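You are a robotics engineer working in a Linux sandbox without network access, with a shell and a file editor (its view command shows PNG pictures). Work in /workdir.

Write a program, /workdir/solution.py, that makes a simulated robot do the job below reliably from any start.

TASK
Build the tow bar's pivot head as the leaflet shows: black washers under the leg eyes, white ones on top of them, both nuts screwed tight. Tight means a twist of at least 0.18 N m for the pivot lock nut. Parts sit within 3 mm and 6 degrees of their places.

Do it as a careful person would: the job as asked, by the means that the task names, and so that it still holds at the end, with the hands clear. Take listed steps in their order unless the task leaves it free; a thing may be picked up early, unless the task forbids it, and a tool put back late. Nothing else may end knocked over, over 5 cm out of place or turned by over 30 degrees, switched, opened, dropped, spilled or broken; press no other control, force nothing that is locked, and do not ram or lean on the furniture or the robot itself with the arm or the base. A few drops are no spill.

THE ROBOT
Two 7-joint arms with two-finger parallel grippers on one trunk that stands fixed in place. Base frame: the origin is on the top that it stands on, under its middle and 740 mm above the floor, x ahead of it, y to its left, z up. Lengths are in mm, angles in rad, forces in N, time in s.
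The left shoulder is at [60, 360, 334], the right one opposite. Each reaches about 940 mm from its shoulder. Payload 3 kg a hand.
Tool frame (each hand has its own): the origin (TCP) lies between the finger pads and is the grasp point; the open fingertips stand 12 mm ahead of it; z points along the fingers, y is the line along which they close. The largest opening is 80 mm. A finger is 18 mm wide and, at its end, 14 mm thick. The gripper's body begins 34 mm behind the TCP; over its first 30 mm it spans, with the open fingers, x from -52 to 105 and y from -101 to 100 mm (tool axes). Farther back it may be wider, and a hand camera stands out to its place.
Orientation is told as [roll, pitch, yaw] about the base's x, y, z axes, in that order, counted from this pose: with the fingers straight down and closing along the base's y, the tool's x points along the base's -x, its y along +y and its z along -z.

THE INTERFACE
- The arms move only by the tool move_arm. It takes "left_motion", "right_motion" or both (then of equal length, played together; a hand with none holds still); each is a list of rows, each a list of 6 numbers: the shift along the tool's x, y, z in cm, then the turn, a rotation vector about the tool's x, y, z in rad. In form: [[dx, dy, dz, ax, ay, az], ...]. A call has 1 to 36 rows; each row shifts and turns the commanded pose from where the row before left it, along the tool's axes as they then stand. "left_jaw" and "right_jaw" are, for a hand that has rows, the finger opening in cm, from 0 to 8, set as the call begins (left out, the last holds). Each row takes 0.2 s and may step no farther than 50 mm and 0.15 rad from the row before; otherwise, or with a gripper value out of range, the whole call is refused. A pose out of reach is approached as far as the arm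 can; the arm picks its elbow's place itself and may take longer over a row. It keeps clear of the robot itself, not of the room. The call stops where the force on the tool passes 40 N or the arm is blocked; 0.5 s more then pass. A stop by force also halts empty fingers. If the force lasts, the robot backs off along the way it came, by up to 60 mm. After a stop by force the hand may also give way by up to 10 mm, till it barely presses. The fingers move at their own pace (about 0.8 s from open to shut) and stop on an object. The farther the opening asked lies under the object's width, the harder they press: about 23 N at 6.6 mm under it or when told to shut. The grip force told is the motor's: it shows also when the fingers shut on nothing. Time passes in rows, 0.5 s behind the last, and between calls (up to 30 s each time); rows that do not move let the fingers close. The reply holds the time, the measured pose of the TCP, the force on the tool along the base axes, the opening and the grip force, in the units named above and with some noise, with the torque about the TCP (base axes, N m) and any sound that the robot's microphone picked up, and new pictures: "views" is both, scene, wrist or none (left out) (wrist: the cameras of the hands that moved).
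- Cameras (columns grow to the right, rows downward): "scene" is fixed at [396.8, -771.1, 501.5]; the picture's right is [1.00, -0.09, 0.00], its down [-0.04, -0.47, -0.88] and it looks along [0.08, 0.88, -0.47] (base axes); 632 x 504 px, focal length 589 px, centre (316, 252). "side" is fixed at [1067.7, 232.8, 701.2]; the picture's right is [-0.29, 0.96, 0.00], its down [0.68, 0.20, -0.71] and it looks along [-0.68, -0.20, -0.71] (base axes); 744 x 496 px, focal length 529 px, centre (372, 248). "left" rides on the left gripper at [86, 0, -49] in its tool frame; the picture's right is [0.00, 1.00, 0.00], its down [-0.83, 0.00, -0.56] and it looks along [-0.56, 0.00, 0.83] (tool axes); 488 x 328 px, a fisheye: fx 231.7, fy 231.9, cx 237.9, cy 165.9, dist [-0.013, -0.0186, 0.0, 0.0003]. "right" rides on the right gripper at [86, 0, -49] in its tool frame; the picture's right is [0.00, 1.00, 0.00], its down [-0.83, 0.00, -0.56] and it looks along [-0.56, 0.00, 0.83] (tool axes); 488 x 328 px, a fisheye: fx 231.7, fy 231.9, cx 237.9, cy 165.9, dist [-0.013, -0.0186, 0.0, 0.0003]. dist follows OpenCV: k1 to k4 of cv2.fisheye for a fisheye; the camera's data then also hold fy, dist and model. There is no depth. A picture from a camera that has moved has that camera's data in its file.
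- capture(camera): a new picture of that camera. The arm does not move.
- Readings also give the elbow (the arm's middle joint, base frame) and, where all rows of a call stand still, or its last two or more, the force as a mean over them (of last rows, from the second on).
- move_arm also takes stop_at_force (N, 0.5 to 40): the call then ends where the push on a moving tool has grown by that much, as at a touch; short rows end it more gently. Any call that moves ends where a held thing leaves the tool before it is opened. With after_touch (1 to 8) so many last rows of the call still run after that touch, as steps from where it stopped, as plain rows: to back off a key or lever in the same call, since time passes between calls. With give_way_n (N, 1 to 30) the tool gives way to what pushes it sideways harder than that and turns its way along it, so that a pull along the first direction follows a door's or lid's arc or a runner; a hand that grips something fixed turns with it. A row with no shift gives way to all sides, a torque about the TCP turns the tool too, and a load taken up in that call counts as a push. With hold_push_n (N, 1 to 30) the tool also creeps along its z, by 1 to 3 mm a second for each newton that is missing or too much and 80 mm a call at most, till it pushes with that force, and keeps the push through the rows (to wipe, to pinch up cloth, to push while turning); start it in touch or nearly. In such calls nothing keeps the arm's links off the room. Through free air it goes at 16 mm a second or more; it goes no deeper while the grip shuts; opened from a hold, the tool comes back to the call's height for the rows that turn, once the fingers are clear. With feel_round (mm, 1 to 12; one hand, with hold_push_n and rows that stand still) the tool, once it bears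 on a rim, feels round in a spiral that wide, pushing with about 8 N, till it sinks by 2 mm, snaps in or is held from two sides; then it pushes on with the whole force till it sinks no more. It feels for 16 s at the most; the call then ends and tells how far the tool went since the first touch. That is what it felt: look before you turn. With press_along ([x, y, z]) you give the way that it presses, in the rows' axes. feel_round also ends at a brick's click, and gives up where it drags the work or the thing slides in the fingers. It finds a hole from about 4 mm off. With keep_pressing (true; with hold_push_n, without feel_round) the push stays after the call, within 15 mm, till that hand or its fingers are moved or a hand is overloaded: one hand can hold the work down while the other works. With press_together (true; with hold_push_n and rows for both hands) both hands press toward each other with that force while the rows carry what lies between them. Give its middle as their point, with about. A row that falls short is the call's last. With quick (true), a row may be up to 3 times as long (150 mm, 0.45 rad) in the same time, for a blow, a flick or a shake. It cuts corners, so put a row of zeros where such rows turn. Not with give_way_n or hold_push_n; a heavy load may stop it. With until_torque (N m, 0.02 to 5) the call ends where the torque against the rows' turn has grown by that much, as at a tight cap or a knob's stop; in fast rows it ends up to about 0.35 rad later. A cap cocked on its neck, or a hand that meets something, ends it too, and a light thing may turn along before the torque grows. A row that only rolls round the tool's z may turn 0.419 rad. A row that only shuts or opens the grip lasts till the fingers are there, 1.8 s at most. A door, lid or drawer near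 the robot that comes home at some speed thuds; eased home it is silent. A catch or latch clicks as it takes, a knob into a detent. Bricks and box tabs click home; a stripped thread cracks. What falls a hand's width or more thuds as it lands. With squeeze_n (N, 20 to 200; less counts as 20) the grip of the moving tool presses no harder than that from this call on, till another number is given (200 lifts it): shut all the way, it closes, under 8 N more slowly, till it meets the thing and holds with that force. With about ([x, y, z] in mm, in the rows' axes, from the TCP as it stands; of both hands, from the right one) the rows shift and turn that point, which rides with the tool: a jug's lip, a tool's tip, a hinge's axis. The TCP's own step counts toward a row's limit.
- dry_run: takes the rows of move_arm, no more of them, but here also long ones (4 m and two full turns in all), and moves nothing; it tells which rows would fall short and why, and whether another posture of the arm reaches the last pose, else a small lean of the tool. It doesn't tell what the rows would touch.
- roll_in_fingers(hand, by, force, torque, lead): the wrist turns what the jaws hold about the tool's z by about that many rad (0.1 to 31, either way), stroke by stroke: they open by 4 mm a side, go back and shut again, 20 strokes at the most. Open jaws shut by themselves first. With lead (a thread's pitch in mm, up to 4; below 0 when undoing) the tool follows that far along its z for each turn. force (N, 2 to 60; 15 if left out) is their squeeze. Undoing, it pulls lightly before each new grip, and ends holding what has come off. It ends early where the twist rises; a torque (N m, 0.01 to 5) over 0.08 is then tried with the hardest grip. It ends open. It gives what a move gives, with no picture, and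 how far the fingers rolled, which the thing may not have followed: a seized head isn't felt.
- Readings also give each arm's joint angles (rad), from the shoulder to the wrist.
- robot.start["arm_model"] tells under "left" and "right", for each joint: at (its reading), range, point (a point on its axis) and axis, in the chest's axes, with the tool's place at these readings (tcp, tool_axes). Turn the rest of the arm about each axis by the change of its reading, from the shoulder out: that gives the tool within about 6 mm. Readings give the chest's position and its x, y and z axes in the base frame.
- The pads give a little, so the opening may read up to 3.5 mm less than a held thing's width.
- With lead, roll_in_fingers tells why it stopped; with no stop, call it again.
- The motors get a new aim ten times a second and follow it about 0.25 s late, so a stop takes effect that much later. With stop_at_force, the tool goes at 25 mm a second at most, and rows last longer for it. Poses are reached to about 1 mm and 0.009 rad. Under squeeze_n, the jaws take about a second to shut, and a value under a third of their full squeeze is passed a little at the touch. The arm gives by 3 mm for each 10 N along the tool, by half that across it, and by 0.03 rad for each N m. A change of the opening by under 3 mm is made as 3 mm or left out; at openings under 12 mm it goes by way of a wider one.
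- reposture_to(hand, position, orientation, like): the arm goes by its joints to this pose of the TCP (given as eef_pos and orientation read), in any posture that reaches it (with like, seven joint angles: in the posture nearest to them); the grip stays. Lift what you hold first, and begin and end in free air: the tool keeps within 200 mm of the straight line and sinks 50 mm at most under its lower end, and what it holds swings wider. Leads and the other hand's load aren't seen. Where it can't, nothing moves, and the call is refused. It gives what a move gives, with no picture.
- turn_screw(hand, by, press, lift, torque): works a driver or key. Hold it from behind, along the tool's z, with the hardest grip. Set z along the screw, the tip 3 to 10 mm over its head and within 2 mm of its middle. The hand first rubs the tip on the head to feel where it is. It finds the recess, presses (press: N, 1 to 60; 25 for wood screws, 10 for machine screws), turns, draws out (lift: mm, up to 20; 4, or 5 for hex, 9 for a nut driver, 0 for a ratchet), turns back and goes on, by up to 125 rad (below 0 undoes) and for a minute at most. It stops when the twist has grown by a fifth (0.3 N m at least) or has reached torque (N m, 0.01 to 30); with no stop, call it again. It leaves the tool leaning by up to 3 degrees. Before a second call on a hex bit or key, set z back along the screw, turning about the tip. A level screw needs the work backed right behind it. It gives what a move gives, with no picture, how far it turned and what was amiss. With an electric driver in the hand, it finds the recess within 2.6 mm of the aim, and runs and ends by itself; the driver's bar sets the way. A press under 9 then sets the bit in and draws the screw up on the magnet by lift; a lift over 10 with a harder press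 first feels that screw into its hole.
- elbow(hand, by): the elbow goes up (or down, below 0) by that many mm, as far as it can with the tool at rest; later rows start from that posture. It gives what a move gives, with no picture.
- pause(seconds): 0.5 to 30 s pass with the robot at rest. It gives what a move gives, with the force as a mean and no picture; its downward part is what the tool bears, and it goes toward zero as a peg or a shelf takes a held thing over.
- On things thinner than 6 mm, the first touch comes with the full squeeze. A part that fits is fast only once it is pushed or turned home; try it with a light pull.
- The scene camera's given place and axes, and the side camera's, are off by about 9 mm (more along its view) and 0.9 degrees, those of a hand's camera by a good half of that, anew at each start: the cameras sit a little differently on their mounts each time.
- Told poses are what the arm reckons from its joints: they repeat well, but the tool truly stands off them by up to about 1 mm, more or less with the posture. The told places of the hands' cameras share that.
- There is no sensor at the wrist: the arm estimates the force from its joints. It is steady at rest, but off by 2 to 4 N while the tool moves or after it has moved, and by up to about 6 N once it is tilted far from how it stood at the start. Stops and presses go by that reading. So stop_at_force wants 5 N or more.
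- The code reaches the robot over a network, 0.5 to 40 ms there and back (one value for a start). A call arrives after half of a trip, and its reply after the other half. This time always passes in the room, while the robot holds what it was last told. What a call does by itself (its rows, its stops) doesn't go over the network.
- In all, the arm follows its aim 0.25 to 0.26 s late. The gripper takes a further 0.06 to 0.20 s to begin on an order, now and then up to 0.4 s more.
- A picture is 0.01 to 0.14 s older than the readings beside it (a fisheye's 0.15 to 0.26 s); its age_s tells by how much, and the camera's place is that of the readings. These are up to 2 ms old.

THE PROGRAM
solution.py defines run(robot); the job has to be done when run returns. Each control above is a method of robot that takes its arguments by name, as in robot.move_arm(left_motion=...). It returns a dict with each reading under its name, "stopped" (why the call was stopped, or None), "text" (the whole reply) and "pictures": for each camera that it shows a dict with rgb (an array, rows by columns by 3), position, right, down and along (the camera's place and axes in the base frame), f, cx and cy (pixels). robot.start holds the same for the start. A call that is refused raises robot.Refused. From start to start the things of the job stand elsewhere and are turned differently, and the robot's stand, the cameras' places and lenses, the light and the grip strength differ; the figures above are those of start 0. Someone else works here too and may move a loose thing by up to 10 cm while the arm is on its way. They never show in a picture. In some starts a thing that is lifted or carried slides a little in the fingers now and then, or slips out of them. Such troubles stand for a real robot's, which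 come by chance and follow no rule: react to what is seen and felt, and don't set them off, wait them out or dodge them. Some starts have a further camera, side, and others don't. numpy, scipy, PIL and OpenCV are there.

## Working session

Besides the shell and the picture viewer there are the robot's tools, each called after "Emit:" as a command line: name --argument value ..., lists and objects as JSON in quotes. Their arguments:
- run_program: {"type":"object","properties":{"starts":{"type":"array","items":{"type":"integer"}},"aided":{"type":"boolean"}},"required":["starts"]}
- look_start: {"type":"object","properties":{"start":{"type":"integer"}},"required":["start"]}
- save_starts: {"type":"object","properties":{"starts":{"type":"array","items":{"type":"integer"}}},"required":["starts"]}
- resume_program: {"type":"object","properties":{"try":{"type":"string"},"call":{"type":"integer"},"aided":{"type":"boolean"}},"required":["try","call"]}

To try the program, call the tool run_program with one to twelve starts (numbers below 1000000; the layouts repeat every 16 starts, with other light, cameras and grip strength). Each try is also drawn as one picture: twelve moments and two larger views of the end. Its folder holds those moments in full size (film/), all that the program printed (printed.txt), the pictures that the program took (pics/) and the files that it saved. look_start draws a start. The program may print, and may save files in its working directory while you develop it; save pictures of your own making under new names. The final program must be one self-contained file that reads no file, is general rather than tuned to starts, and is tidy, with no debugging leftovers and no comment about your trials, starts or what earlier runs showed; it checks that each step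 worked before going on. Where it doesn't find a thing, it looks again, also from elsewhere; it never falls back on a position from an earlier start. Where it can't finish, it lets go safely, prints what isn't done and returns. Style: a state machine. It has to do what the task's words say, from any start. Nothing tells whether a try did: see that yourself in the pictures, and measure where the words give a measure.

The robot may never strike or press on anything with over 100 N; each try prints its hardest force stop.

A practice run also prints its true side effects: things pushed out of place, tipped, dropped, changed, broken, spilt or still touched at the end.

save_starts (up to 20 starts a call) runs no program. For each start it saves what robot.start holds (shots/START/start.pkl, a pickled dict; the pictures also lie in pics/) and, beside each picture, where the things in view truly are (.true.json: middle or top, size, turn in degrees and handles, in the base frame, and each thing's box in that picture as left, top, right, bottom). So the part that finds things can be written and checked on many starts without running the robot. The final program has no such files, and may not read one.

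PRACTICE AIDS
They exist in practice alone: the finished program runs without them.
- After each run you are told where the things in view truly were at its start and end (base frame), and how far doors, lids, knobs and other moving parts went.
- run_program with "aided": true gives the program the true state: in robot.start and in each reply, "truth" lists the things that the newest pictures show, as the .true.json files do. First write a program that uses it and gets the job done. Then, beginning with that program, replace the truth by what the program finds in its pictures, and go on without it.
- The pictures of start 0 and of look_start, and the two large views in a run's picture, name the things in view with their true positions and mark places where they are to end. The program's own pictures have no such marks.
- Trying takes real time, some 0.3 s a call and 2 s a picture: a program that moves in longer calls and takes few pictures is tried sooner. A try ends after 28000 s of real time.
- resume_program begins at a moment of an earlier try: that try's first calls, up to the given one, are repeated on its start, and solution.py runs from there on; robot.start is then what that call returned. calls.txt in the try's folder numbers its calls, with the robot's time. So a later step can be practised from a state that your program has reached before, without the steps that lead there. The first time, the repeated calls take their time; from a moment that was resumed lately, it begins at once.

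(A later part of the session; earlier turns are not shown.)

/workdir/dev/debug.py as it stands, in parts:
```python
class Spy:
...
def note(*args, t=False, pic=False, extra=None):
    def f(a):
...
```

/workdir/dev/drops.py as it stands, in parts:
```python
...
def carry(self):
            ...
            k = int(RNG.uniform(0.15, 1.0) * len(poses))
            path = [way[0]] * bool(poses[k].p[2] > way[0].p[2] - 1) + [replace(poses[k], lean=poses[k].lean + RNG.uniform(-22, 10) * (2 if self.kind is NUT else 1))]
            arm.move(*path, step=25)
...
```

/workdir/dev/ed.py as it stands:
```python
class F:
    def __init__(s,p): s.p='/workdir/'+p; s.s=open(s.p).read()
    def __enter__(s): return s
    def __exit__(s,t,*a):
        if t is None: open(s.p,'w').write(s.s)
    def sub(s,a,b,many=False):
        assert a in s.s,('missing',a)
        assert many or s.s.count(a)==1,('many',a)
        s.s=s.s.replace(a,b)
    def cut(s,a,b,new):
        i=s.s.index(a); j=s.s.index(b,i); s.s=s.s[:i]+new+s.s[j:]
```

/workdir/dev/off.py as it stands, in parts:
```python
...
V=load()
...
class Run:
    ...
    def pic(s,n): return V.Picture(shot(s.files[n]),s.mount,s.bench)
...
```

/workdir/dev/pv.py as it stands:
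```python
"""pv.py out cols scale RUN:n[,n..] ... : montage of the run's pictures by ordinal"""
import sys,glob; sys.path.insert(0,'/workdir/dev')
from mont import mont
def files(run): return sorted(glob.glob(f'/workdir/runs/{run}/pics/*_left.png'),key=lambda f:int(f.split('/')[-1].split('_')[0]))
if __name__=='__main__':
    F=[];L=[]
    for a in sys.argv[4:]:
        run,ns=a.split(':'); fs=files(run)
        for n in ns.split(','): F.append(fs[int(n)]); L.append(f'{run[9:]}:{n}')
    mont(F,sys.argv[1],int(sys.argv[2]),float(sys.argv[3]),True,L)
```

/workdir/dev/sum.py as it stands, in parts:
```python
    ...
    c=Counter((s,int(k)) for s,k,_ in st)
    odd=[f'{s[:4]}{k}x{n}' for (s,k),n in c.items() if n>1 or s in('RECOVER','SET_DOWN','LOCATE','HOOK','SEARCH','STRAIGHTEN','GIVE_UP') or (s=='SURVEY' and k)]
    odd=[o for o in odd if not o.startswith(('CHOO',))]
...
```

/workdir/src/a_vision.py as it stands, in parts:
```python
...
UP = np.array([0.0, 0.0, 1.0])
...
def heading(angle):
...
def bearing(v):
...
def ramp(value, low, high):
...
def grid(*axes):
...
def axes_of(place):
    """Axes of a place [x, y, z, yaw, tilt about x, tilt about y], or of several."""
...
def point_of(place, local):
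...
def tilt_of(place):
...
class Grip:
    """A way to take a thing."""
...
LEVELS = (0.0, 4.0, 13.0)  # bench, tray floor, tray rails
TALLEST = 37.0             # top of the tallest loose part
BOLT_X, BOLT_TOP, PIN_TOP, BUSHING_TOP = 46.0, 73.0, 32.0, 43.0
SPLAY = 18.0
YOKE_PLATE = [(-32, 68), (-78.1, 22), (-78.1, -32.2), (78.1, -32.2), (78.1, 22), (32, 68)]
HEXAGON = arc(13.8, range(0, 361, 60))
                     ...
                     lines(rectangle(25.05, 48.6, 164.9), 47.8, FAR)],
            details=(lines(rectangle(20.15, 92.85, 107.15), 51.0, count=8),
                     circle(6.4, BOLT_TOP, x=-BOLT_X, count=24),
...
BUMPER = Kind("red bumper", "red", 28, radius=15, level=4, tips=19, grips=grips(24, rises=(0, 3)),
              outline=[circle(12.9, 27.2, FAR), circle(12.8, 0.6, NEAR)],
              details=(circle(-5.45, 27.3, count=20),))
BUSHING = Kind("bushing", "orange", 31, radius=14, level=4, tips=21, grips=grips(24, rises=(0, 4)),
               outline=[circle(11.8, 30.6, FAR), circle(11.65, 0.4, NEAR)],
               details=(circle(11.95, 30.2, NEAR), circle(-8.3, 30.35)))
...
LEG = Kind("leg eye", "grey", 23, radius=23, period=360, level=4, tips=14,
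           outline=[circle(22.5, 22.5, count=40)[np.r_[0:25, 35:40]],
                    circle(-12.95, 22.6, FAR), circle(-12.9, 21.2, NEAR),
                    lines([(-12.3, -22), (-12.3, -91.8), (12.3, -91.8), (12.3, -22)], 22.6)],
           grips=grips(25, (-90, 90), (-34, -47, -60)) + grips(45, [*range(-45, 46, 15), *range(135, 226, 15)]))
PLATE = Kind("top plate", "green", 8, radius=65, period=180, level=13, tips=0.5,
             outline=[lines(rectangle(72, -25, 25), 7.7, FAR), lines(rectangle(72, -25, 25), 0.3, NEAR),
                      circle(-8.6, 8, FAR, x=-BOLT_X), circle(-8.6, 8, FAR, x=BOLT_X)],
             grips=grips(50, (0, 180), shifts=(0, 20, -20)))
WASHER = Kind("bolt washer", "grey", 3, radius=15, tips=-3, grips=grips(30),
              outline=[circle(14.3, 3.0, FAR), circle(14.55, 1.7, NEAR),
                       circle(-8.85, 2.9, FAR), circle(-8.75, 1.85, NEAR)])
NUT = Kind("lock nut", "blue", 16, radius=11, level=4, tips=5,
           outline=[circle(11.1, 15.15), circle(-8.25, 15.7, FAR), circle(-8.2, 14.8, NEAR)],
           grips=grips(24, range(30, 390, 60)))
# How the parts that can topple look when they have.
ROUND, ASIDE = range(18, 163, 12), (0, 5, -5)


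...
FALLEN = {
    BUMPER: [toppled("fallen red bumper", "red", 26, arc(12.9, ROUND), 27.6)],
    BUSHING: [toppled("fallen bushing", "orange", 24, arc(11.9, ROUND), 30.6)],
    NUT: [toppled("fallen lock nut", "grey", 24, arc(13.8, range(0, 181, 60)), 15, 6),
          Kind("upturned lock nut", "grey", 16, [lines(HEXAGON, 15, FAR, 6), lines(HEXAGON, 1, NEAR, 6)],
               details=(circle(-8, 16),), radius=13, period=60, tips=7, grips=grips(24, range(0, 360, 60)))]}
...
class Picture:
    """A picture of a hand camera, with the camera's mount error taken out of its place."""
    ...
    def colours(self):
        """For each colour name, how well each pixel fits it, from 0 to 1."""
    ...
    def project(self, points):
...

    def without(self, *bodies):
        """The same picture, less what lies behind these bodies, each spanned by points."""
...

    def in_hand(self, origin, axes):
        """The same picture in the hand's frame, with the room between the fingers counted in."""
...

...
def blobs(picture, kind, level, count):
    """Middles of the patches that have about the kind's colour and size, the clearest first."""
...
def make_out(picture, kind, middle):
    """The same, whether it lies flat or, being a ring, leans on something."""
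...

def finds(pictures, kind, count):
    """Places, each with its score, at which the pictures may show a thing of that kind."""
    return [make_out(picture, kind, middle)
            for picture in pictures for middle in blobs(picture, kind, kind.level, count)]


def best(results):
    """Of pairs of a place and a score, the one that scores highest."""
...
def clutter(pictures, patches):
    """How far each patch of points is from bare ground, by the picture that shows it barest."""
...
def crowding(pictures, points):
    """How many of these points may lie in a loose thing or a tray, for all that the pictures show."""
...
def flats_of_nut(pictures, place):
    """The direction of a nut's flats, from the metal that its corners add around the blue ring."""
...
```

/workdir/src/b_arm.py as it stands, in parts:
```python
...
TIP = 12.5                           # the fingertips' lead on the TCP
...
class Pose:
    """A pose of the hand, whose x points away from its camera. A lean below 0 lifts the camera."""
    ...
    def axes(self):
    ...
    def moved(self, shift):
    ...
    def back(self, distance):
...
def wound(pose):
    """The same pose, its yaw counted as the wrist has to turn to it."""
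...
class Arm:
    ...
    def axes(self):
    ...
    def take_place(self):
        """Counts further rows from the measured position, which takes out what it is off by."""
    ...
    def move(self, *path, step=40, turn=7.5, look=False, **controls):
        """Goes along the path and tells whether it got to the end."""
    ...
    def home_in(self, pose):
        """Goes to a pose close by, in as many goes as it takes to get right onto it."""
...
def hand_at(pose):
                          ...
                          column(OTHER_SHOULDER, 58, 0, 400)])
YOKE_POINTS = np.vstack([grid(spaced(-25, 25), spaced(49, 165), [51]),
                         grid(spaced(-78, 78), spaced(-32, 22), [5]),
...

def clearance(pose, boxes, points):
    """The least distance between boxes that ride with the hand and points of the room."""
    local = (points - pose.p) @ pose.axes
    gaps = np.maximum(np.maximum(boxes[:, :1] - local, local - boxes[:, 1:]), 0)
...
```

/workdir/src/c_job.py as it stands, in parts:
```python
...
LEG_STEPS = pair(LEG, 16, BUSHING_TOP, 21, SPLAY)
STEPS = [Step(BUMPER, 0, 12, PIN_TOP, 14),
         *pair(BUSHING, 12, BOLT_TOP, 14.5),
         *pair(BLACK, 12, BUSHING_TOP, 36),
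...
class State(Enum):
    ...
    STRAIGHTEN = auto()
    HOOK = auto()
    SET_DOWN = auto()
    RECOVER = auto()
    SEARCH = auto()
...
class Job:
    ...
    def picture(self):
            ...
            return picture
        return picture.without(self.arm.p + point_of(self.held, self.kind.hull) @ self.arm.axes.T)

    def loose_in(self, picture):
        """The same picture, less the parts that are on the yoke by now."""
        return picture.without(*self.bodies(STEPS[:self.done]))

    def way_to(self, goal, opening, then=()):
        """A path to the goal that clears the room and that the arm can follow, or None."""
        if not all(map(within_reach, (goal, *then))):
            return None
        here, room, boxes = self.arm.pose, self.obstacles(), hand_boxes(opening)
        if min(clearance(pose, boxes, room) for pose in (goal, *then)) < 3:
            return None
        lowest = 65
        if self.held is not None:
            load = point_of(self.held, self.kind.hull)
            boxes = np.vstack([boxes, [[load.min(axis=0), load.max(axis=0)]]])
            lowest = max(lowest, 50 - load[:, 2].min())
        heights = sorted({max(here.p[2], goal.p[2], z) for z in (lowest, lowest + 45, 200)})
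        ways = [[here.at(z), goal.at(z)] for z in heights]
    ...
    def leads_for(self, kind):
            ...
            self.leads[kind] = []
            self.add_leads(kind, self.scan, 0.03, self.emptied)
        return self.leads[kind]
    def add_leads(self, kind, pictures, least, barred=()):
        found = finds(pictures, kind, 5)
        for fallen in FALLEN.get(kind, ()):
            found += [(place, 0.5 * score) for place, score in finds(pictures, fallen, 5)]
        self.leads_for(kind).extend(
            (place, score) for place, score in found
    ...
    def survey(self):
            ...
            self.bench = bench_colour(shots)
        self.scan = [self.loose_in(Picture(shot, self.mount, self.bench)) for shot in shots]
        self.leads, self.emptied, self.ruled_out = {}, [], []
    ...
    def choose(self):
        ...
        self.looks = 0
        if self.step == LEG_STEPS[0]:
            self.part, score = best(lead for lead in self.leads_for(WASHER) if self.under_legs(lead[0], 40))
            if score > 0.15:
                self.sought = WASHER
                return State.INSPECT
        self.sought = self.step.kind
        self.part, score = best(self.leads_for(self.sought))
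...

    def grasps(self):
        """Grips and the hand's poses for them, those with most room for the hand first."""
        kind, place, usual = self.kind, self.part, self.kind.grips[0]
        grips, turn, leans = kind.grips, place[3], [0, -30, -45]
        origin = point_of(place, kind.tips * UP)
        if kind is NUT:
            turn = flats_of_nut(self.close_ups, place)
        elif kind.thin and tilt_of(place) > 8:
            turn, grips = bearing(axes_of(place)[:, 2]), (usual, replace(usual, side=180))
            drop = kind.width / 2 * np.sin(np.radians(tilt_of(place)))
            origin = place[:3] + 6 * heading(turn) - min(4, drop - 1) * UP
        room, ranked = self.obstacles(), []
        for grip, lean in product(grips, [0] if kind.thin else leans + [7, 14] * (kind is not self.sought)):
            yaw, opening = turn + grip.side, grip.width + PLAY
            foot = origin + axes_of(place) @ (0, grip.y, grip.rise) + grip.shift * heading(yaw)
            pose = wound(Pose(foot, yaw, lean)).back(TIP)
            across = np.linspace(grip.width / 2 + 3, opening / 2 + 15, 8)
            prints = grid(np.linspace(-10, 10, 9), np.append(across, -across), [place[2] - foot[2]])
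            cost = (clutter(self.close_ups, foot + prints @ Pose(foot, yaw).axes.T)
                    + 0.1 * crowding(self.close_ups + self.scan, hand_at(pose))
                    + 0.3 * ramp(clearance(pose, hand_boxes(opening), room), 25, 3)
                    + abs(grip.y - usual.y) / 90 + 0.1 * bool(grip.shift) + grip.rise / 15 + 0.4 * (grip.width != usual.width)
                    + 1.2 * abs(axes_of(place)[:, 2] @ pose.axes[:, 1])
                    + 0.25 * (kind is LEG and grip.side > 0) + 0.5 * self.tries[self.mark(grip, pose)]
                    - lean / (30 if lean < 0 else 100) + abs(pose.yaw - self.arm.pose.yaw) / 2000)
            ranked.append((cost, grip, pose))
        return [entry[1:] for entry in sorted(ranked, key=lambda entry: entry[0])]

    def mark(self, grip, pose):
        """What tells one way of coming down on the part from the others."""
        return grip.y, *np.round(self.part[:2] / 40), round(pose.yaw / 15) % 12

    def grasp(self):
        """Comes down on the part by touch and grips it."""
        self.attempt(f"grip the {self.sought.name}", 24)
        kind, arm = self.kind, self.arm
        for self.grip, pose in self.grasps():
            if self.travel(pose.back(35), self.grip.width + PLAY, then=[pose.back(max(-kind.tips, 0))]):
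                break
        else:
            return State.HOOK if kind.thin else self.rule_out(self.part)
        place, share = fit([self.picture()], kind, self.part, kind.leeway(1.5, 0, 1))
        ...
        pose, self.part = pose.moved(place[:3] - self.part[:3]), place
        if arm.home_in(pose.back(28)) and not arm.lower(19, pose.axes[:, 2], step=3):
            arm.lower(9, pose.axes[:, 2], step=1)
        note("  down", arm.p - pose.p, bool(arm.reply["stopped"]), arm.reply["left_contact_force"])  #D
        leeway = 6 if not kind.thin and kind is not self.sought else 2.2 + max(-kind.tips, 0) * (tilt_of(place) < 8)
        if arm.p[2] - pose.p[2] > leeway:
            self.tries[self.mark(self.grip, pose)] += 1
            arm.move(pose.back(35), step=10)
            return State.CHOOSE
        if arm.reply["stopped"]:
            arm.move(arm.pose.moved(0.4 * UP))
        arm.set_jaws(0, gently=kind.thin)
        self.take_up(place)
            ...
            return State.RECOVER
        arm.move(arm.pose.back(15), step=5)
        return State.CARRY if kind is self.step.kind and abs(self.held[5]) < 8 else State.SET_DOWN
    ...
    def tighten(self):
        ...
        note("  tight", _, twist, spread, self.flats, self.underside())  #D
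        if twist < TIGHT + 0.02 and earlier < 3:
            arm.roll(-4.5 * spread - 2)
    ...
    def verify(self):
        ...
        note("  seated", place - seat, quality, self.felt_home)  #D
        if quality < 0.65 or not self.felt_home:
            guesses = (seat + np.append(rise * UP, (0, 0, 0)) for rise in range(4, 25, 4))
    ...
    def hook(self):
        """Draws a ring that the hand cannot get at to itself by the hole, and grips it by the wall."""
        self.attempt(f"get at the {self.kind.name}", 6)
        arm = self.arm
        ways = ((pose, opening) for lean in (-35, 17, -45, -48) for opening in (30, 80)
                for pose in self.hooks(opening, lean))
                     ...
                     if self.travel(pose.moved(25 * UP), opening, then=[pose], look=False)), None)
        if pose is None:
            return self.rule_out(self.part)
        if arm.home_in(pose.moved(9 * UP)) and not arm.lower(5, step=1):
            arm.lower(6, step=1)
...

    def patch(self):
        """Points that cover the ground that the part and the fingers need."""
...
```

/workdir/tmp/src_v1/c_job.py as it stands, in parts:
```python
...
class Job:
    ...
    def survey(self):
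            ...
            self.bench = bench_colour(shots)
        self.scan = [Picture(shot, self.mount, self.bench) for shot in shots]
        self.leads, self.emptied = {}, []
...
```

```bash
cd /workdir; python3 dev/lg.py 038_start53 10 10 | cut -c1-200 | tail -19 | sed -E 's/.*\|ab/ab/' | tr '\n' ' '; echo; python3 dev/lg.py 038_start50 5 5 | cut -c1-330; python3 dev/lg.py 038_start50 11 13 | cut -c1-420;  python3 dev/pv.py tmp/m.png 3 1 038_start53:88,89,90,92,99,105
```

```text
ab [254 -147 14] 30 0  0.63 p111|dn 11.6T ab [254 -147 14] 15 0  0.68 p114|dn 11.7T ab [254 -147 14] 0 0  0.82 p117|dn 11.4T ab [254 -147 14] -120 0  0.92 p120|dn 11.7T ab [254 -147 14] -105 0  0.97 p123|dn 11.6T ab [254 -147 14] -15 0  0.81 p126|dn 11.7T ab [254 -147 14] 30 0  0.68 p129|dn 11.4T ab [254 -147 14] -30 0  0.86 p132|dn 11.5T ab [254 -147 14] 15 0  0.73 p135|dn 11.5T ab [254 -147 14] 0 0  0.76 p138|dn 11.6T ab [254 -147 14] -120 0  0.92 p141|dn 11.6T ab [254 -147 14] -105 0  0.98 p144|dn 11.8T ab [254 -147 14] -15 0  0.81 p147|dn 11.4T ab [253 -147 14] -30 0  0.89 p150|dn 11.6T ab [254 -147 14] 30 0  0.70 p153|dn 11.6T ab [254 -147 14] 15 0  0.74 p156|dn 11.7T ab [254 -147 14] 0 0  0.76 p159|dn 11.5T CHO10#1029|[(1.0,254,-147)]|[254 -147 3]1.75p161 GIV10#1033 

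CHO5#171|[464 -145]1.62p48|ab [464 -145 10] -240 0  0.68 p49|dn 2.4F|!! 185 move_arm the force on the tool passed its limit at 40 N (the readings are from after the stop)|gr 35.90 [0 0 -12 -120] REC|[464 -145 12] 35.90 the force on the tool passed its limit at 40 N (the readings are from after the stop) SEA| p51
CHO5#192|[463 -146 -1]1.75p53|ab [463 -146 10] -225 0  0.78 p54|dn 2.2T|gr 29.10 [0 0 -12 -135] SET|spot [452 133] [0]|set down [452 133] [453 134 12] -165 -0.23 True
CHO5#214|[(0.8,642,188)]|[641 189 2 45]1.44p57|ab [664 164 26] -45.34 0  0.21 p58
CHO5#220|[(1.0,640,188)]|[642 189 4 45]1.59p60|ab [667 165 30] -44.94 0  0.63 p61|dn -0.3F|gr 25.80 [-34 0 -26 90]|ih [0 -1 0 -1 -1 -1] 0.66|y 0.78 p62|lo 15.97F|y 0.74 p64|leg [-1.5 0.4 0.5 -0.3 0.4 5.3] 1.27|seated [-2 0 1 0 0 5] 1.27 True

CHO11#395|[(0.7,375,-302)]|[376 -302 1]0.45~[378 -300 9 0 30 29]1.20p96|ab [382 -304 17] -46.19 0  0.44 p97|dn 6.9T
CHO11#408|[(1.0,378,-300)]|[380 -302 13]1.35~[378 -301 9 0 28 33]1.68p99|ab [383 -304 17] -220.13 0  0.67 p100|dn 6.7T
CHO11#421|[(1.0,378,-301)]|[380 -302 12]1.37~[378 -301 8 0 21 33]1.65p102|ab [383 -304 17] -212.43 0  0.78 p103|dn 7.2T
CHO11#434|[(1.0,378,-301)]|[381 -302 14]1.38~[378 -301 9 0 28 27]1.75p105|ab [383 -305 18] -226.39 0  0.58 p106|dn -0.1F|gr 29.10 [6 0 -8 -134 0 -40] SET|spot [439 147] [13 4 11 0 3 0 0 3 0 4 0 0 0 0 1 0 9 0 12 1 8 0 5 1]|set down [439 147] [440 147 16] 73.61 -39.56 True
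CHO11#455|[(1.1,440,147)]|[439 147]1.77p109|ab [440 147 10] -105 0  0.89 p110|dn 3.2T|gr 28.90 [0 0 -13 105]|ih [0 0 0 0 0 2] 0.59|y 0.51 p111|lo 51.20T|y 0.63 p113|leg [-0.7 1.1 0.1 2.0 2.4 0.4] 0.72|seated [0 -1 0 0 0 -1] 0.99 True
CHO12#483|[(0.24,695,229)]|[695 230 4]1.51p115|[696 231 -4 106]0.76~[703 231 -1 99 5 -31]0.87p115|[694 229 4 15]1.00p115|ab [695 230 22] 14.27 0  0.65 p116|dn -0.4F|gr 23.60 [0 0 -17 -15]|ih [0 0 0 0 -1 2] 0.47|y 0.83 p117|lo 64.82T|felt 64.63 [0 2] [2 -2 1]|lo 64.63T|!! 536 move_arm the torque grew by the amount asked|tight 99 0.22 1.20 23.60 55.63|y 0.65 p119|leg [-0.8 0.2 -0.4 -1.0 -0.7 2.6] 0.76|seated [0 0 -1 0 
CHO13#666|[(0.18,749,175)]|[748 176 4]1.71p121|[744 171 -12 108]0.76p121|[748 177 4 16]1.00p121|ab [748 176 22] -105.87 0  0.86 p122|dn 0.3F|gr 23.60 [0 0 -18 106]|ih [0 0 0 0 0 -1] 0.44|y 0.49 p123|lo 66.76T|felt 66.56 [0] [2 -1 1]|lo 66.56T|!! 697 move_arm the torque grew by the amount asked|tight 28 0.09 0.90 23.60 55.76|tight 2 0.14 1.20 23.30 56.06|tight 2 0.26 1 23.30 56.06|y 0.54 p125|leg [-0.2 1.0 -0.2 1.2 1.
```

View /workdir/tmp/m.png

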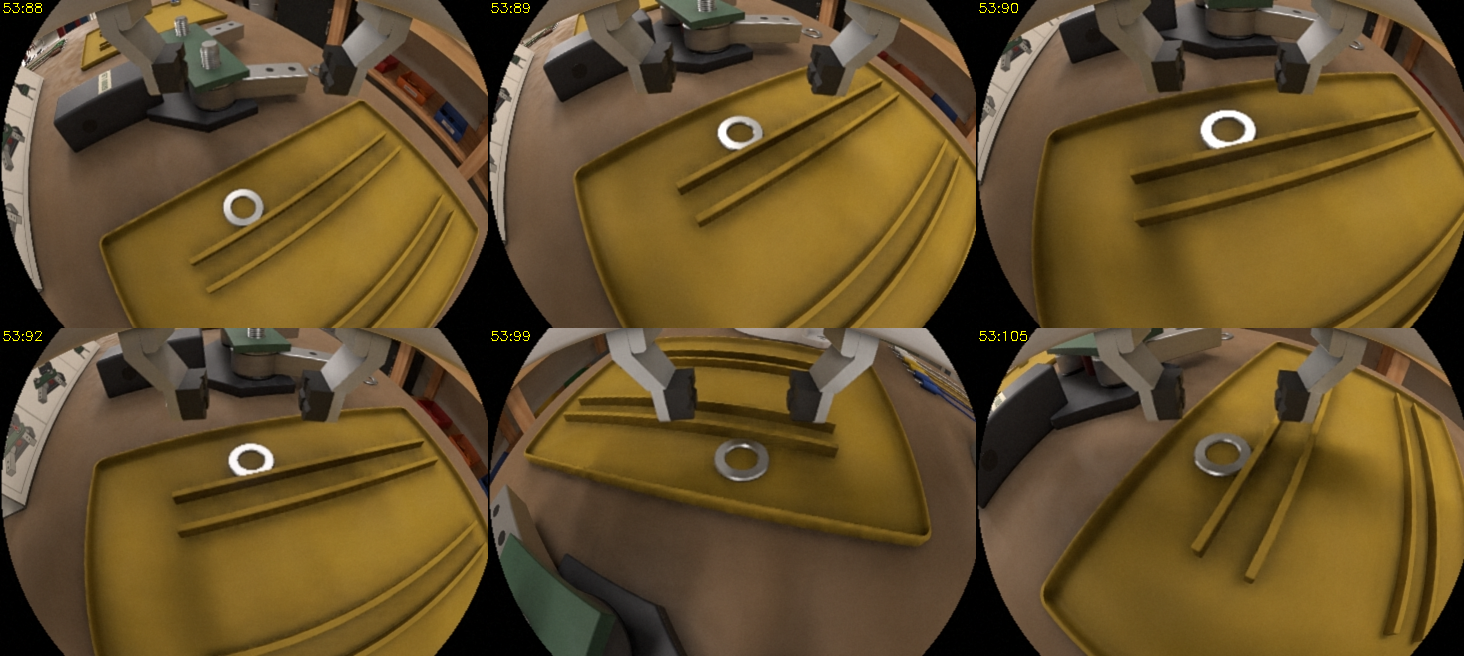

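```bash
cd /workdir; cat > tmp/p1.py <<'E'
import sys; sys.path.insert(0,'dev')
from ed import F
with F('src/a_vision.py') as f:
    f.sub('radius=15, tips=-3, grips=grips(30),','radius=15, tips=-3, grips=grips(30, shifts=ASIDE),')
    f.sub('ROUND, ASIDE = range(18, 163, 12), (0, 5, -5)\n','ROUND = range(18, 163, 12)\n')
    f.sub('SPLAY = 18.0\n','SPLAY, ASIDE = 18.0, (0, 5, -5)\n')
    f.sub('TALLEST = 37.0             # top of the tallest loose part\n','DECK = 51.0                # top of the yoke\'s tube, and of the top plate\nTALLEST = 37.0             # top of the tallest loose part\n')
    f.sub('107.15), 51.0, count=8)','107.15), DECK, count=8)')
    f.cut('    def without(self, *bodies):','    def in_hand','''    def silhouette(self, points):
        """The pixels that a body spanned by these points covers, with a margin."""
        mask, hull = np.zeros_like(self.clear), cv2.convexHull(self.project(points).round().astype(np.int32))
        return cv2.polylines(cv2.fillConvexPoly(mask, hull, 1), [hull], True, 1, 7) > 0

    def without(self, hidden):
        """The same picture, less these pixels."""
        other = copy.copy(self)
        other.clear = self.clear * ~hidden
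        return other

    def on_dark(self, area):
        """The same picture, with the dark surface that fills most of an area counted as ground."""
        light, other = self.rgb[..., 1] + 3, copy.copy(self)
        if (area & (self.clear > 0)).any():
            usual = np.percentile(light[area & (self.clear > 0)], 40)
            dull = (area * ramp(light / usual, 1.8, 1.4) * self.colours["grey"]).astype(np.float32)
            other.colours = dict(self.colours, grey=self.colours["grey"] - dull,
                                 ground=np.maximum(self.colours["ground"], dull))
        return other

''')
    f.sub('''def finds(pictures, kind, count):
    """Places, each with its score, at which the pictures may show a thing of that kind."""
    return [make_out(picture, kind, middle)
            for picture in pictures for middle in blobs(picture, kind, kind.level, count)]
''','''def finds(pictures, kind, count, level=None, where=np.any):
    """Places, each with its score, at which the pictures may show a thing of that kind."""
    return [make_out(picture, kind, middle) for picture in pictures
            for middle in blobs(picture, kind, level or kind.level, count) if where(middle)]
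''')
with F('src/b_arm.py') as f:
    f.sub("spaced(49, 165), [51])","spaced(49, 165), [DECK])")
with F('src/c_job.py') as f:
    f.sub("Step(BUMPER, 0, 12, PIN_TOP, 14)","Step(BUMPER, 0, 12, PIN_TOP, 20)")
    f.sub("pair(BUSHING, 12, BOLT_TOP, 14.5)","pair(BUSHING, 12, BOLT_TOP, 18)")
    f.sub('''        return picture.without(self.arm.p + point_of(self.held, self.kind.hull) @ self.arm.axes.T)
''','''        return picture.without(picture.silhouette(self.arm.p + point_of(self.held, self.kind.hull) @ self.arm.axes.T))
''')
    f.cut('    def loose_in(self, picture):','    def way_to','''    def loose_in(self, picture):
        """The same picture, less what is on the yoke by now and could be taken for the part sought."""
        hidden = np.zeros(picture.clear.shape, bool)
        for step, body in zip(STEPS, self.bodies(STEPS[:self.done])):
            if step.kind is PLATE:
                hidden &= ~picture.silhouette(body * (1, 1, 0) + DECK * UP)
            elif step.kind is self.sought or {step.kind.colour, self.sought.colour}.isdisjoint({"red", "orange"}):
                hidden |= picture.silhouette(body)
        plate, tube, *bolts = (picture.silhouette(point_of(self.yoke, body)) for body in YOKE_BODIES)
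        return picture.without(hidden | np.any(bolts, axis=0)).on_dark(plate | tube)

    def on_deck(self, point):
        """Whether a point lies over the yoke's tube or the top plate."""
        x, y, _ = (point - self.yoke[:3]) @ axes_of(self.yoke)
        return -30 < y < 170 and abs(x) < (80 if y < 50 else 30)

''')
    f.sub('''        if min(clearance(pose, boxes, room) for pose in (goal, *then)) < 3:
            return None
''','''        if clearance(goal, boxes, room) < 3 or any(clearance(pose, boxes, above_tips(pose, room)) < 2 for pose in then):
            return None
''')
    f.sub('''        found = finds(pictures, kind, 5)
        for fallen in FALLEN.get(kind, ()):
            found += [(place, 0.5 * score) for place, score in finds(pictures, fallen, 5)]
''','''        found = [(place, score if form is kind else score / 2) for form in (kind, *FALLEN.get(kind, ()))
                 for place, score in finds(pictures, form, 5) + finds(pictures, form, 8, DECK, self.on_deck)]
''')
    f.sub("self.add_leads(kind, self.scan, 0.03, self.emptied)","self.add_leads(kind, list(map(self.loose_in, self.scan)), 0.03, self.emptied)")
    f.sub("self.scan = [self.loose_in(Picture(shot, self.mount, self.bench)) for shot in shots]","self.scan = [Picture(shot, self.mount, self.bench) for shot in shots]")
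    f.sub('''        if self.step == LEG_STEPS[0]:
            self.part, score = best(lead for lead in self.leads_for(WASHER) if self.under_legs(lead[0], 40))
            if score > 0.15:
                self.sought = WASHER
                return State.INSPECT
''','''        if self.step == LEG_STEPS[0]:
            self.sought = WASHER
            self.part, score = best(lead for lead in self.leads_for(WASHER) if self.under_legs(lead[0], 40))
            if score > 0.15:
                return State.INSPECT
''')
    f.cut('    def grasps(self):','    def mark(','''    def grasps(self):
        """Grips and the hand's poses for them, those with most room for the hand first."""
        kind, place = self.kind, self.part
        grips, turn, origin = kind.grips, place[3], point_of(place, kind.tips * UP)
        if kind is NUT:
            turn = flats_of_nut(self.close_ups, place)
        elif kind.thin and tilt_of(place) > 8:
            turn, grips = bearing(axes_of(place)[:, 2]), [Grip(kind.width, side) for side in (0, 180)]
            drop = kind.width / 2 * np.sin(np.radians(tilt_of(place)))
            origin = place[:3] + 6 * heading(turn) - min(4, drop - 1) * UP
        room, ranked = self.obstacles(), []
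        for grip, lean in product(grips, (0, -25, -45) + (7, 14) * (kind is not self.sought)):
            yaw = turn + grip.side
            foot = origin + axes_of(place) @ (0, grip.y, grip.rise) + grip.shift * heading(yaw)
            pose = wound(Pose(foot, yaw, lean))
            pose = pose.moved(pose.axes @ (9 * np.sign(lean) * kind.thin, 0, TIP))
            ranked.append((self.drawbacks(grip, pose, foot, room), grip, pose))
        return [entry[1:] for entry in sorted(ranked, key=lambda entry: entry[0])]

    def drawbacks(self, grip, pose, foot, room):
        """A cost for all that speaks against taking the part in this way."""
        kind, usual, opening = self.kind, self.kind.grips[0], grip.width + PLAY
        across = np.linspace(grip.width / 2 + 3, opening / 2 + 15, 8)
        prints = grid(np.linspace(-10, 10, 9), np.append(across, -across), [self.part[2] - foot[2]])
        in_the_way = clutter(self.close_ups, foot + prints @ Pose(foot, pose.yaw).axes.T)
        return (in_the_way + 0.7 * ramp(in_the_way, 0.03, 0.15) * (foot[2] < LEVELS[-1])
                + 0.1 * crowding(self.close_ups + self.scan, hand_at(pose))
                + 0.3 * ramp(clearance(pose, hand_boxes(opening), above_tips(pose, room)), 25, 3)
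                + 1.2 * abs(axes_of(self.part)[:, 2] @ pose.axes[:, 1])
                + abs(grip.y - usual.y) / 90 + 0.1 * bool(grip.shift) + grip.rise / 15
                + 0.4 * (grip.width != usual.width) + 0.25 * (kind is LEG and grip.side > 0)
                - pose.lean / (40 if pose.lean < 0 else 100) + abs(pose.yaw - self.arm.pose.yaw) / 2000
                + 0.7 * self.tries[self.mark(grip, pose)])

''')
    f.sub('''            if self.travel(pose.back(35), self.grip.width + PLAY, then=[pose.back(max(-kind.tips, 0))]):
                break
''','''            way_up = UP if kind.thin else pose.axes[:, 2]
            if self.travel(pose.moved(35 * way_up), self.grip.width + PLAY, [pose.moved(max(-kind.tips, 0) * UP)]):
                break
''')
    f.sub('''        if arm.home_in(pose.back(28)) and not arm.lower(19, pose.axes[:, 2], step=3):
            arm.lower(9, pose.axes[:, 2], step=1)
''','''        if arm.home_in(pose.moved(28 * way_up)) and not arm.lower(19, way_up, step=3):
            arm.lower(9, way_up, step=1)
''')
    f.sub('''            arm.move(pose.back(35), step=10)
            return State.CHOOSE
        if arm.reply["stopped"]:
            arm.move(arm.pose.moved(0.4 * UP))
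''','''            arm.move(pose.moved(35 * way_up), step=10)
            return State.CHOOSE
        if arm.reply["stopped"] or arm.p[2] > pose.p[2] + 1.2:
            arm.take_place()
            arm.move(arm.pose.moved(0.4 * UP))
''')
    f.sub("arm.move(arm.pose.back(15), step=5)","arm.move(arm.pose.moved(15 * way_up), step=5)")
    f.sub("if twist < TIGHT + 0.02 and earlier < 3:","if twist < TIGHT + 0.07 and earlier < 5:")
    f.sub("if quality < 0.65 or not self.felt_home:","if quality < 0.65 or place[2] > seat[2] + 2.5 or not self.felt_home:")
with F('src/b_arm.py') as f:
    f.cut("YOKE_POINTS =","\n\ndef clearance",'''BOLTS = [column((x, 0), 8, 33, BOLT_TOP) for x in (-BOLT_X, BOLT_X)]
TUBE = grid(spaced(-25, 25), spaced(49, 165), [15, DECK])
YOKE_BODIES = [np.array([(*corner, z) for corner in YOKE_PLATE for z in (0, 12)]), TUBE, *BOLTS]
YOKE_POINTS = np.vstack([grid(spaced(-78, 78), spaced(-32, 22), [5]), TUBE, *BOLTS])


def above_tips(pose, points):
    """The points that stand higher than what the fingertips may come down on."""
    return points[points[:, 2] > pose.p[2] - TIP + 5]
''')
E
python3 tmp/p1.py; cat > dev/e15.py <<'E'
from off import *
import sys
def job(run,state,done,nth=0):
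    r=Run(run); d=[d for d in r.states if d['state']==state and d['done']==done][nth]
    K={k.name:k for k in [s.kind for s in V.STEPS]+[f for v in V.FALLEN.values() for f in v]}
    J=V.Job.__new__(V.Job); J.__dict__.update(d); J.kind=K[d['kind']]; J.sought=K[d['sought']]; J.scan=[]; J.leads={J.sought:[]}
    J.arm=types.SimpleNamespace(pose=V.Pose(*d['arm'][0])); return r,J
if __name__=='__main__':
  out=[]
  for run,done,nth,ns in (('032_start38',10,0,(295,296)),('032_start38',13,0,(475,476)),('032_start44',2,1,(68,69)),('032_start38',6,0,(133,134))):
    try: r,J=job(run,'SEARCH',done,nth)
    except Exception as e: print(run,done,e); continue
    pics=[J.loose_in(r.pic(n)) for n in ns]; J.add_leads(J.sought,pics,0.04)
    print(run,J.sought.name,[(round(s,2),p[:3].round().tolist()) for p,s in sorted(J.leads[J.sought],key=lambda l:-l[1])[:5]])
    for p in pics: out.append((p.colours[J.sought.colour]*200*p.clear+55*p.clear).astype(np.uint8)[::-1,::-1])
  cv2.imwrite('../tmp/m.png',np.vstack([np.hstack(out[k::2]) for k in (0,1)]))
E
cd dev; python3 e15.py
```

```text
032_start38 bolt washer [(0.96, [376.0, 22.0, 52.0]), (0.78, [376.0, 22.0, 51.0]), (0.24, [320.0, -120.0, 7.0]), (0.14, [317.0, -121.0, 1.0]), (0.14, [331.0, 20.0, 10.0])]
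032_start38 lock nut [(0.36, [405.0, -49.0, 56.0]), (0.24, [441.0, -31.0, 4.0]), (0.23, [441.0, -31.0, 4.0]), (0.21, [406.0, -47.0, 48.0]), (0.18, [356.0, 57.0, 1.0])]
032_start44 bushing [(0.34, [393.0, 11.0, 51.0]), (0.32, [394.0, 11.0, 50.0]), (0.26, [394.0, 11.0, 48.0]), (0.21, [389.0, 10.0, 5.0]), (0.18, [402.0, 5.0, 6.0])]
032_start38 6 list index out of range
```

View /workdir/tmp/m.png

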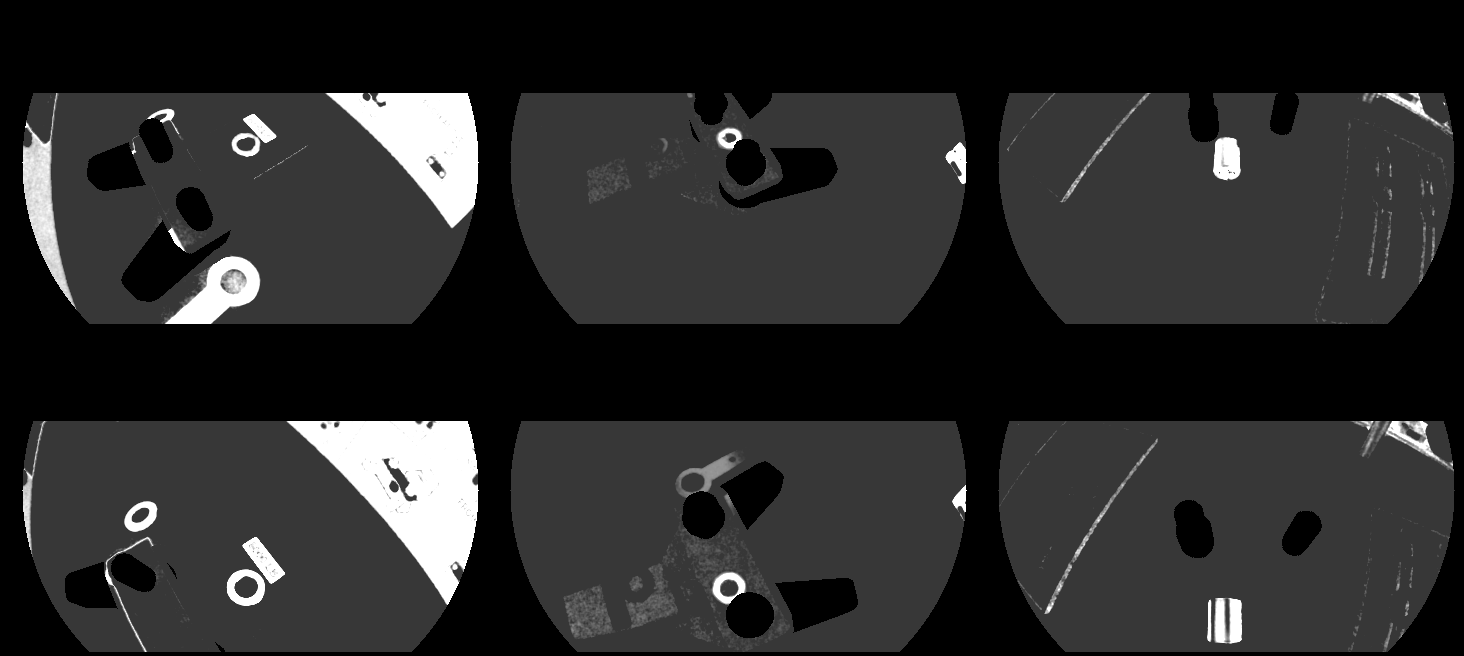

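```bash
cd /workdir; cat > tmp/p1.py <<'E'
import sys; sys.path.insert(0,'dev')
from ed import F
with F('src/c_job.py') as f:
    f.sub("    HOOK = auto()\n","    HOOK = auto()\n    NUDGE = auto()\n")
    f.sub('''        self.attempt(f"grip the {self.sought.name}", 24)
        kind, arm = self.kind, self.arm
''','''        if self.attempt(f"grip the {self.sought.name}", 40) % 7 == 6 and self.tries[self.spot()] > 3:
            return State.NUDGE
        kind, arm = self.kind, self.arm
''')
    f.sub("return State.HOOK if kind.thin else self.rule_out(self.part)","return State.HOOK if kind.thin and self.part[2] < LEVELS[-1] + 2 and tilt_of(self.part) < 5 else State.NUDGE")
    f.sub('''    def mark(self, grip, pose):
        """What tells one way of coming down on the part from the others."""
        return grip.y, *np.round(self.part[:2] / 40), round(pose.yaw / 15) % 12
''','''    def spot(self):
        return tuple(np.round(self.part[:2] / 40))

    def mark(self, grip, pose):
        """What tells one way of coming down on the part from the others."""
        return self.spot(), grip.y, round(pose.yaw / 15) % 12
''')
    f.sub("self.tries[self.mark(self.grip, pose)] += 1","self.tries.update([self.spot(), self.mark(self.grip, pose)])",True)
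    f.sub('''        self.attempt(f"get at the {self.kind.name}", 6)
        arm = self.arm
        ways =''','''        if self.attempt(f"get at the {self.kind.name}", 12) % 3 == 2:
            return State.NUDGE
        arm = self.arm
        ways =''')
    f.sub('''        if pose is None:
            return self.rule_out(self.part)
''','''        if pose is None:
            return State.NUDGE
''')
    f.sub('''    def patch(self):''','''    def slides(self, top):
        """Shifts that would take the part out into the open, the best first."""
        room = self.obstacles()
        room = room[room[:, 2] > self.part[2] + 2, :2]
        ways = np.array([heading(angle) for angle in range(0, 360, 20)])
        tracks = top + np.array([8, 16, 24, 32])[:, None] * ways[:, None]
        free = np.linalg.norm(tracks[..., None, :2] - room, axis=-1).min(axis=-1).clip(0, 70).mean(axis=1)
        ends = tracks[:, -1:] * (1, 1, 0) + self.patch()
        return 32 * ways[np.argsort(20 * clutter(self.close_ups, ends) - free)]

    def nudge(self):
        """Presses the shut fingertips on a part that cannot be gripped, and slides it."""
        earlier = self.attempt(f"move the {self.sought.name} into the open", 10)
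        arm, top = self.arm, point_of(self.part, (0, self.kind.grips[0].y, self.kind.height))
        headroom = point_of(self.part, self.kind.hull)[:, 2].max() - top[2] + 12
        slides, yaws = np.roll(self.slides(top)[:8], -2 * earlier, axis=0), self.yoke[3] + np.arange(0, 360, 15)
        for lean, slide, yaw in product((0, -30), slides, yaws):
            pose = wound(Pose(top, yaw, lean)).back(TIP)
            if self.travel(pose.moved(headroom * UP), 1, [pose.moved(t * slide) for t in (0, 0.5, 1)], look=False):
                if arm.lower(headroom + 6):
                    arm.move(arm.pose.moved(-1.5 * UP), arm.pose.moved(slide - 1.5 * UP), step=3, stop_at_force=14)
                note("  nudged", pose.p, pose.yaw, lean, slide, arm.p - pose.p, arm.reply["left_contact_force"])  #D
                arm.move(arm.pose.moved(25 * UP), step=8)
                arm.set_jaws(self.kind.width + PLAY)
                self.drop_leads(self.part)
                return State.SEARCH
        return self.rule_out(self.part)

    def patch(self):''')
E
python3 tmp/p1.py; sed -i "s/'HOOK','SEARCH'/'HOOK','NUDGE','SEARCH'/" dev/lg.py dev/sum.py
cat dev/drops.py | head -3 >/dev/null; cat > dev/plan.py <<'E'
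SEED=2; TIMES={0:1,1:1,2:1,3:1,4:1,5:1,6:1,7:1,8:1,9:1,10:1,11:1,12:2,13:2}
E
sed -i 's/RNG.uniform(-22, 10) \* (2 if self.kind is NUT else 1)/RNG.uniform(-15, 8) * (3 if self.kind is NUT else 1)/' dev/drops.py; python3 dev/build.py dev/drops.py dev/plan.py
```

```text
1785 lines
```

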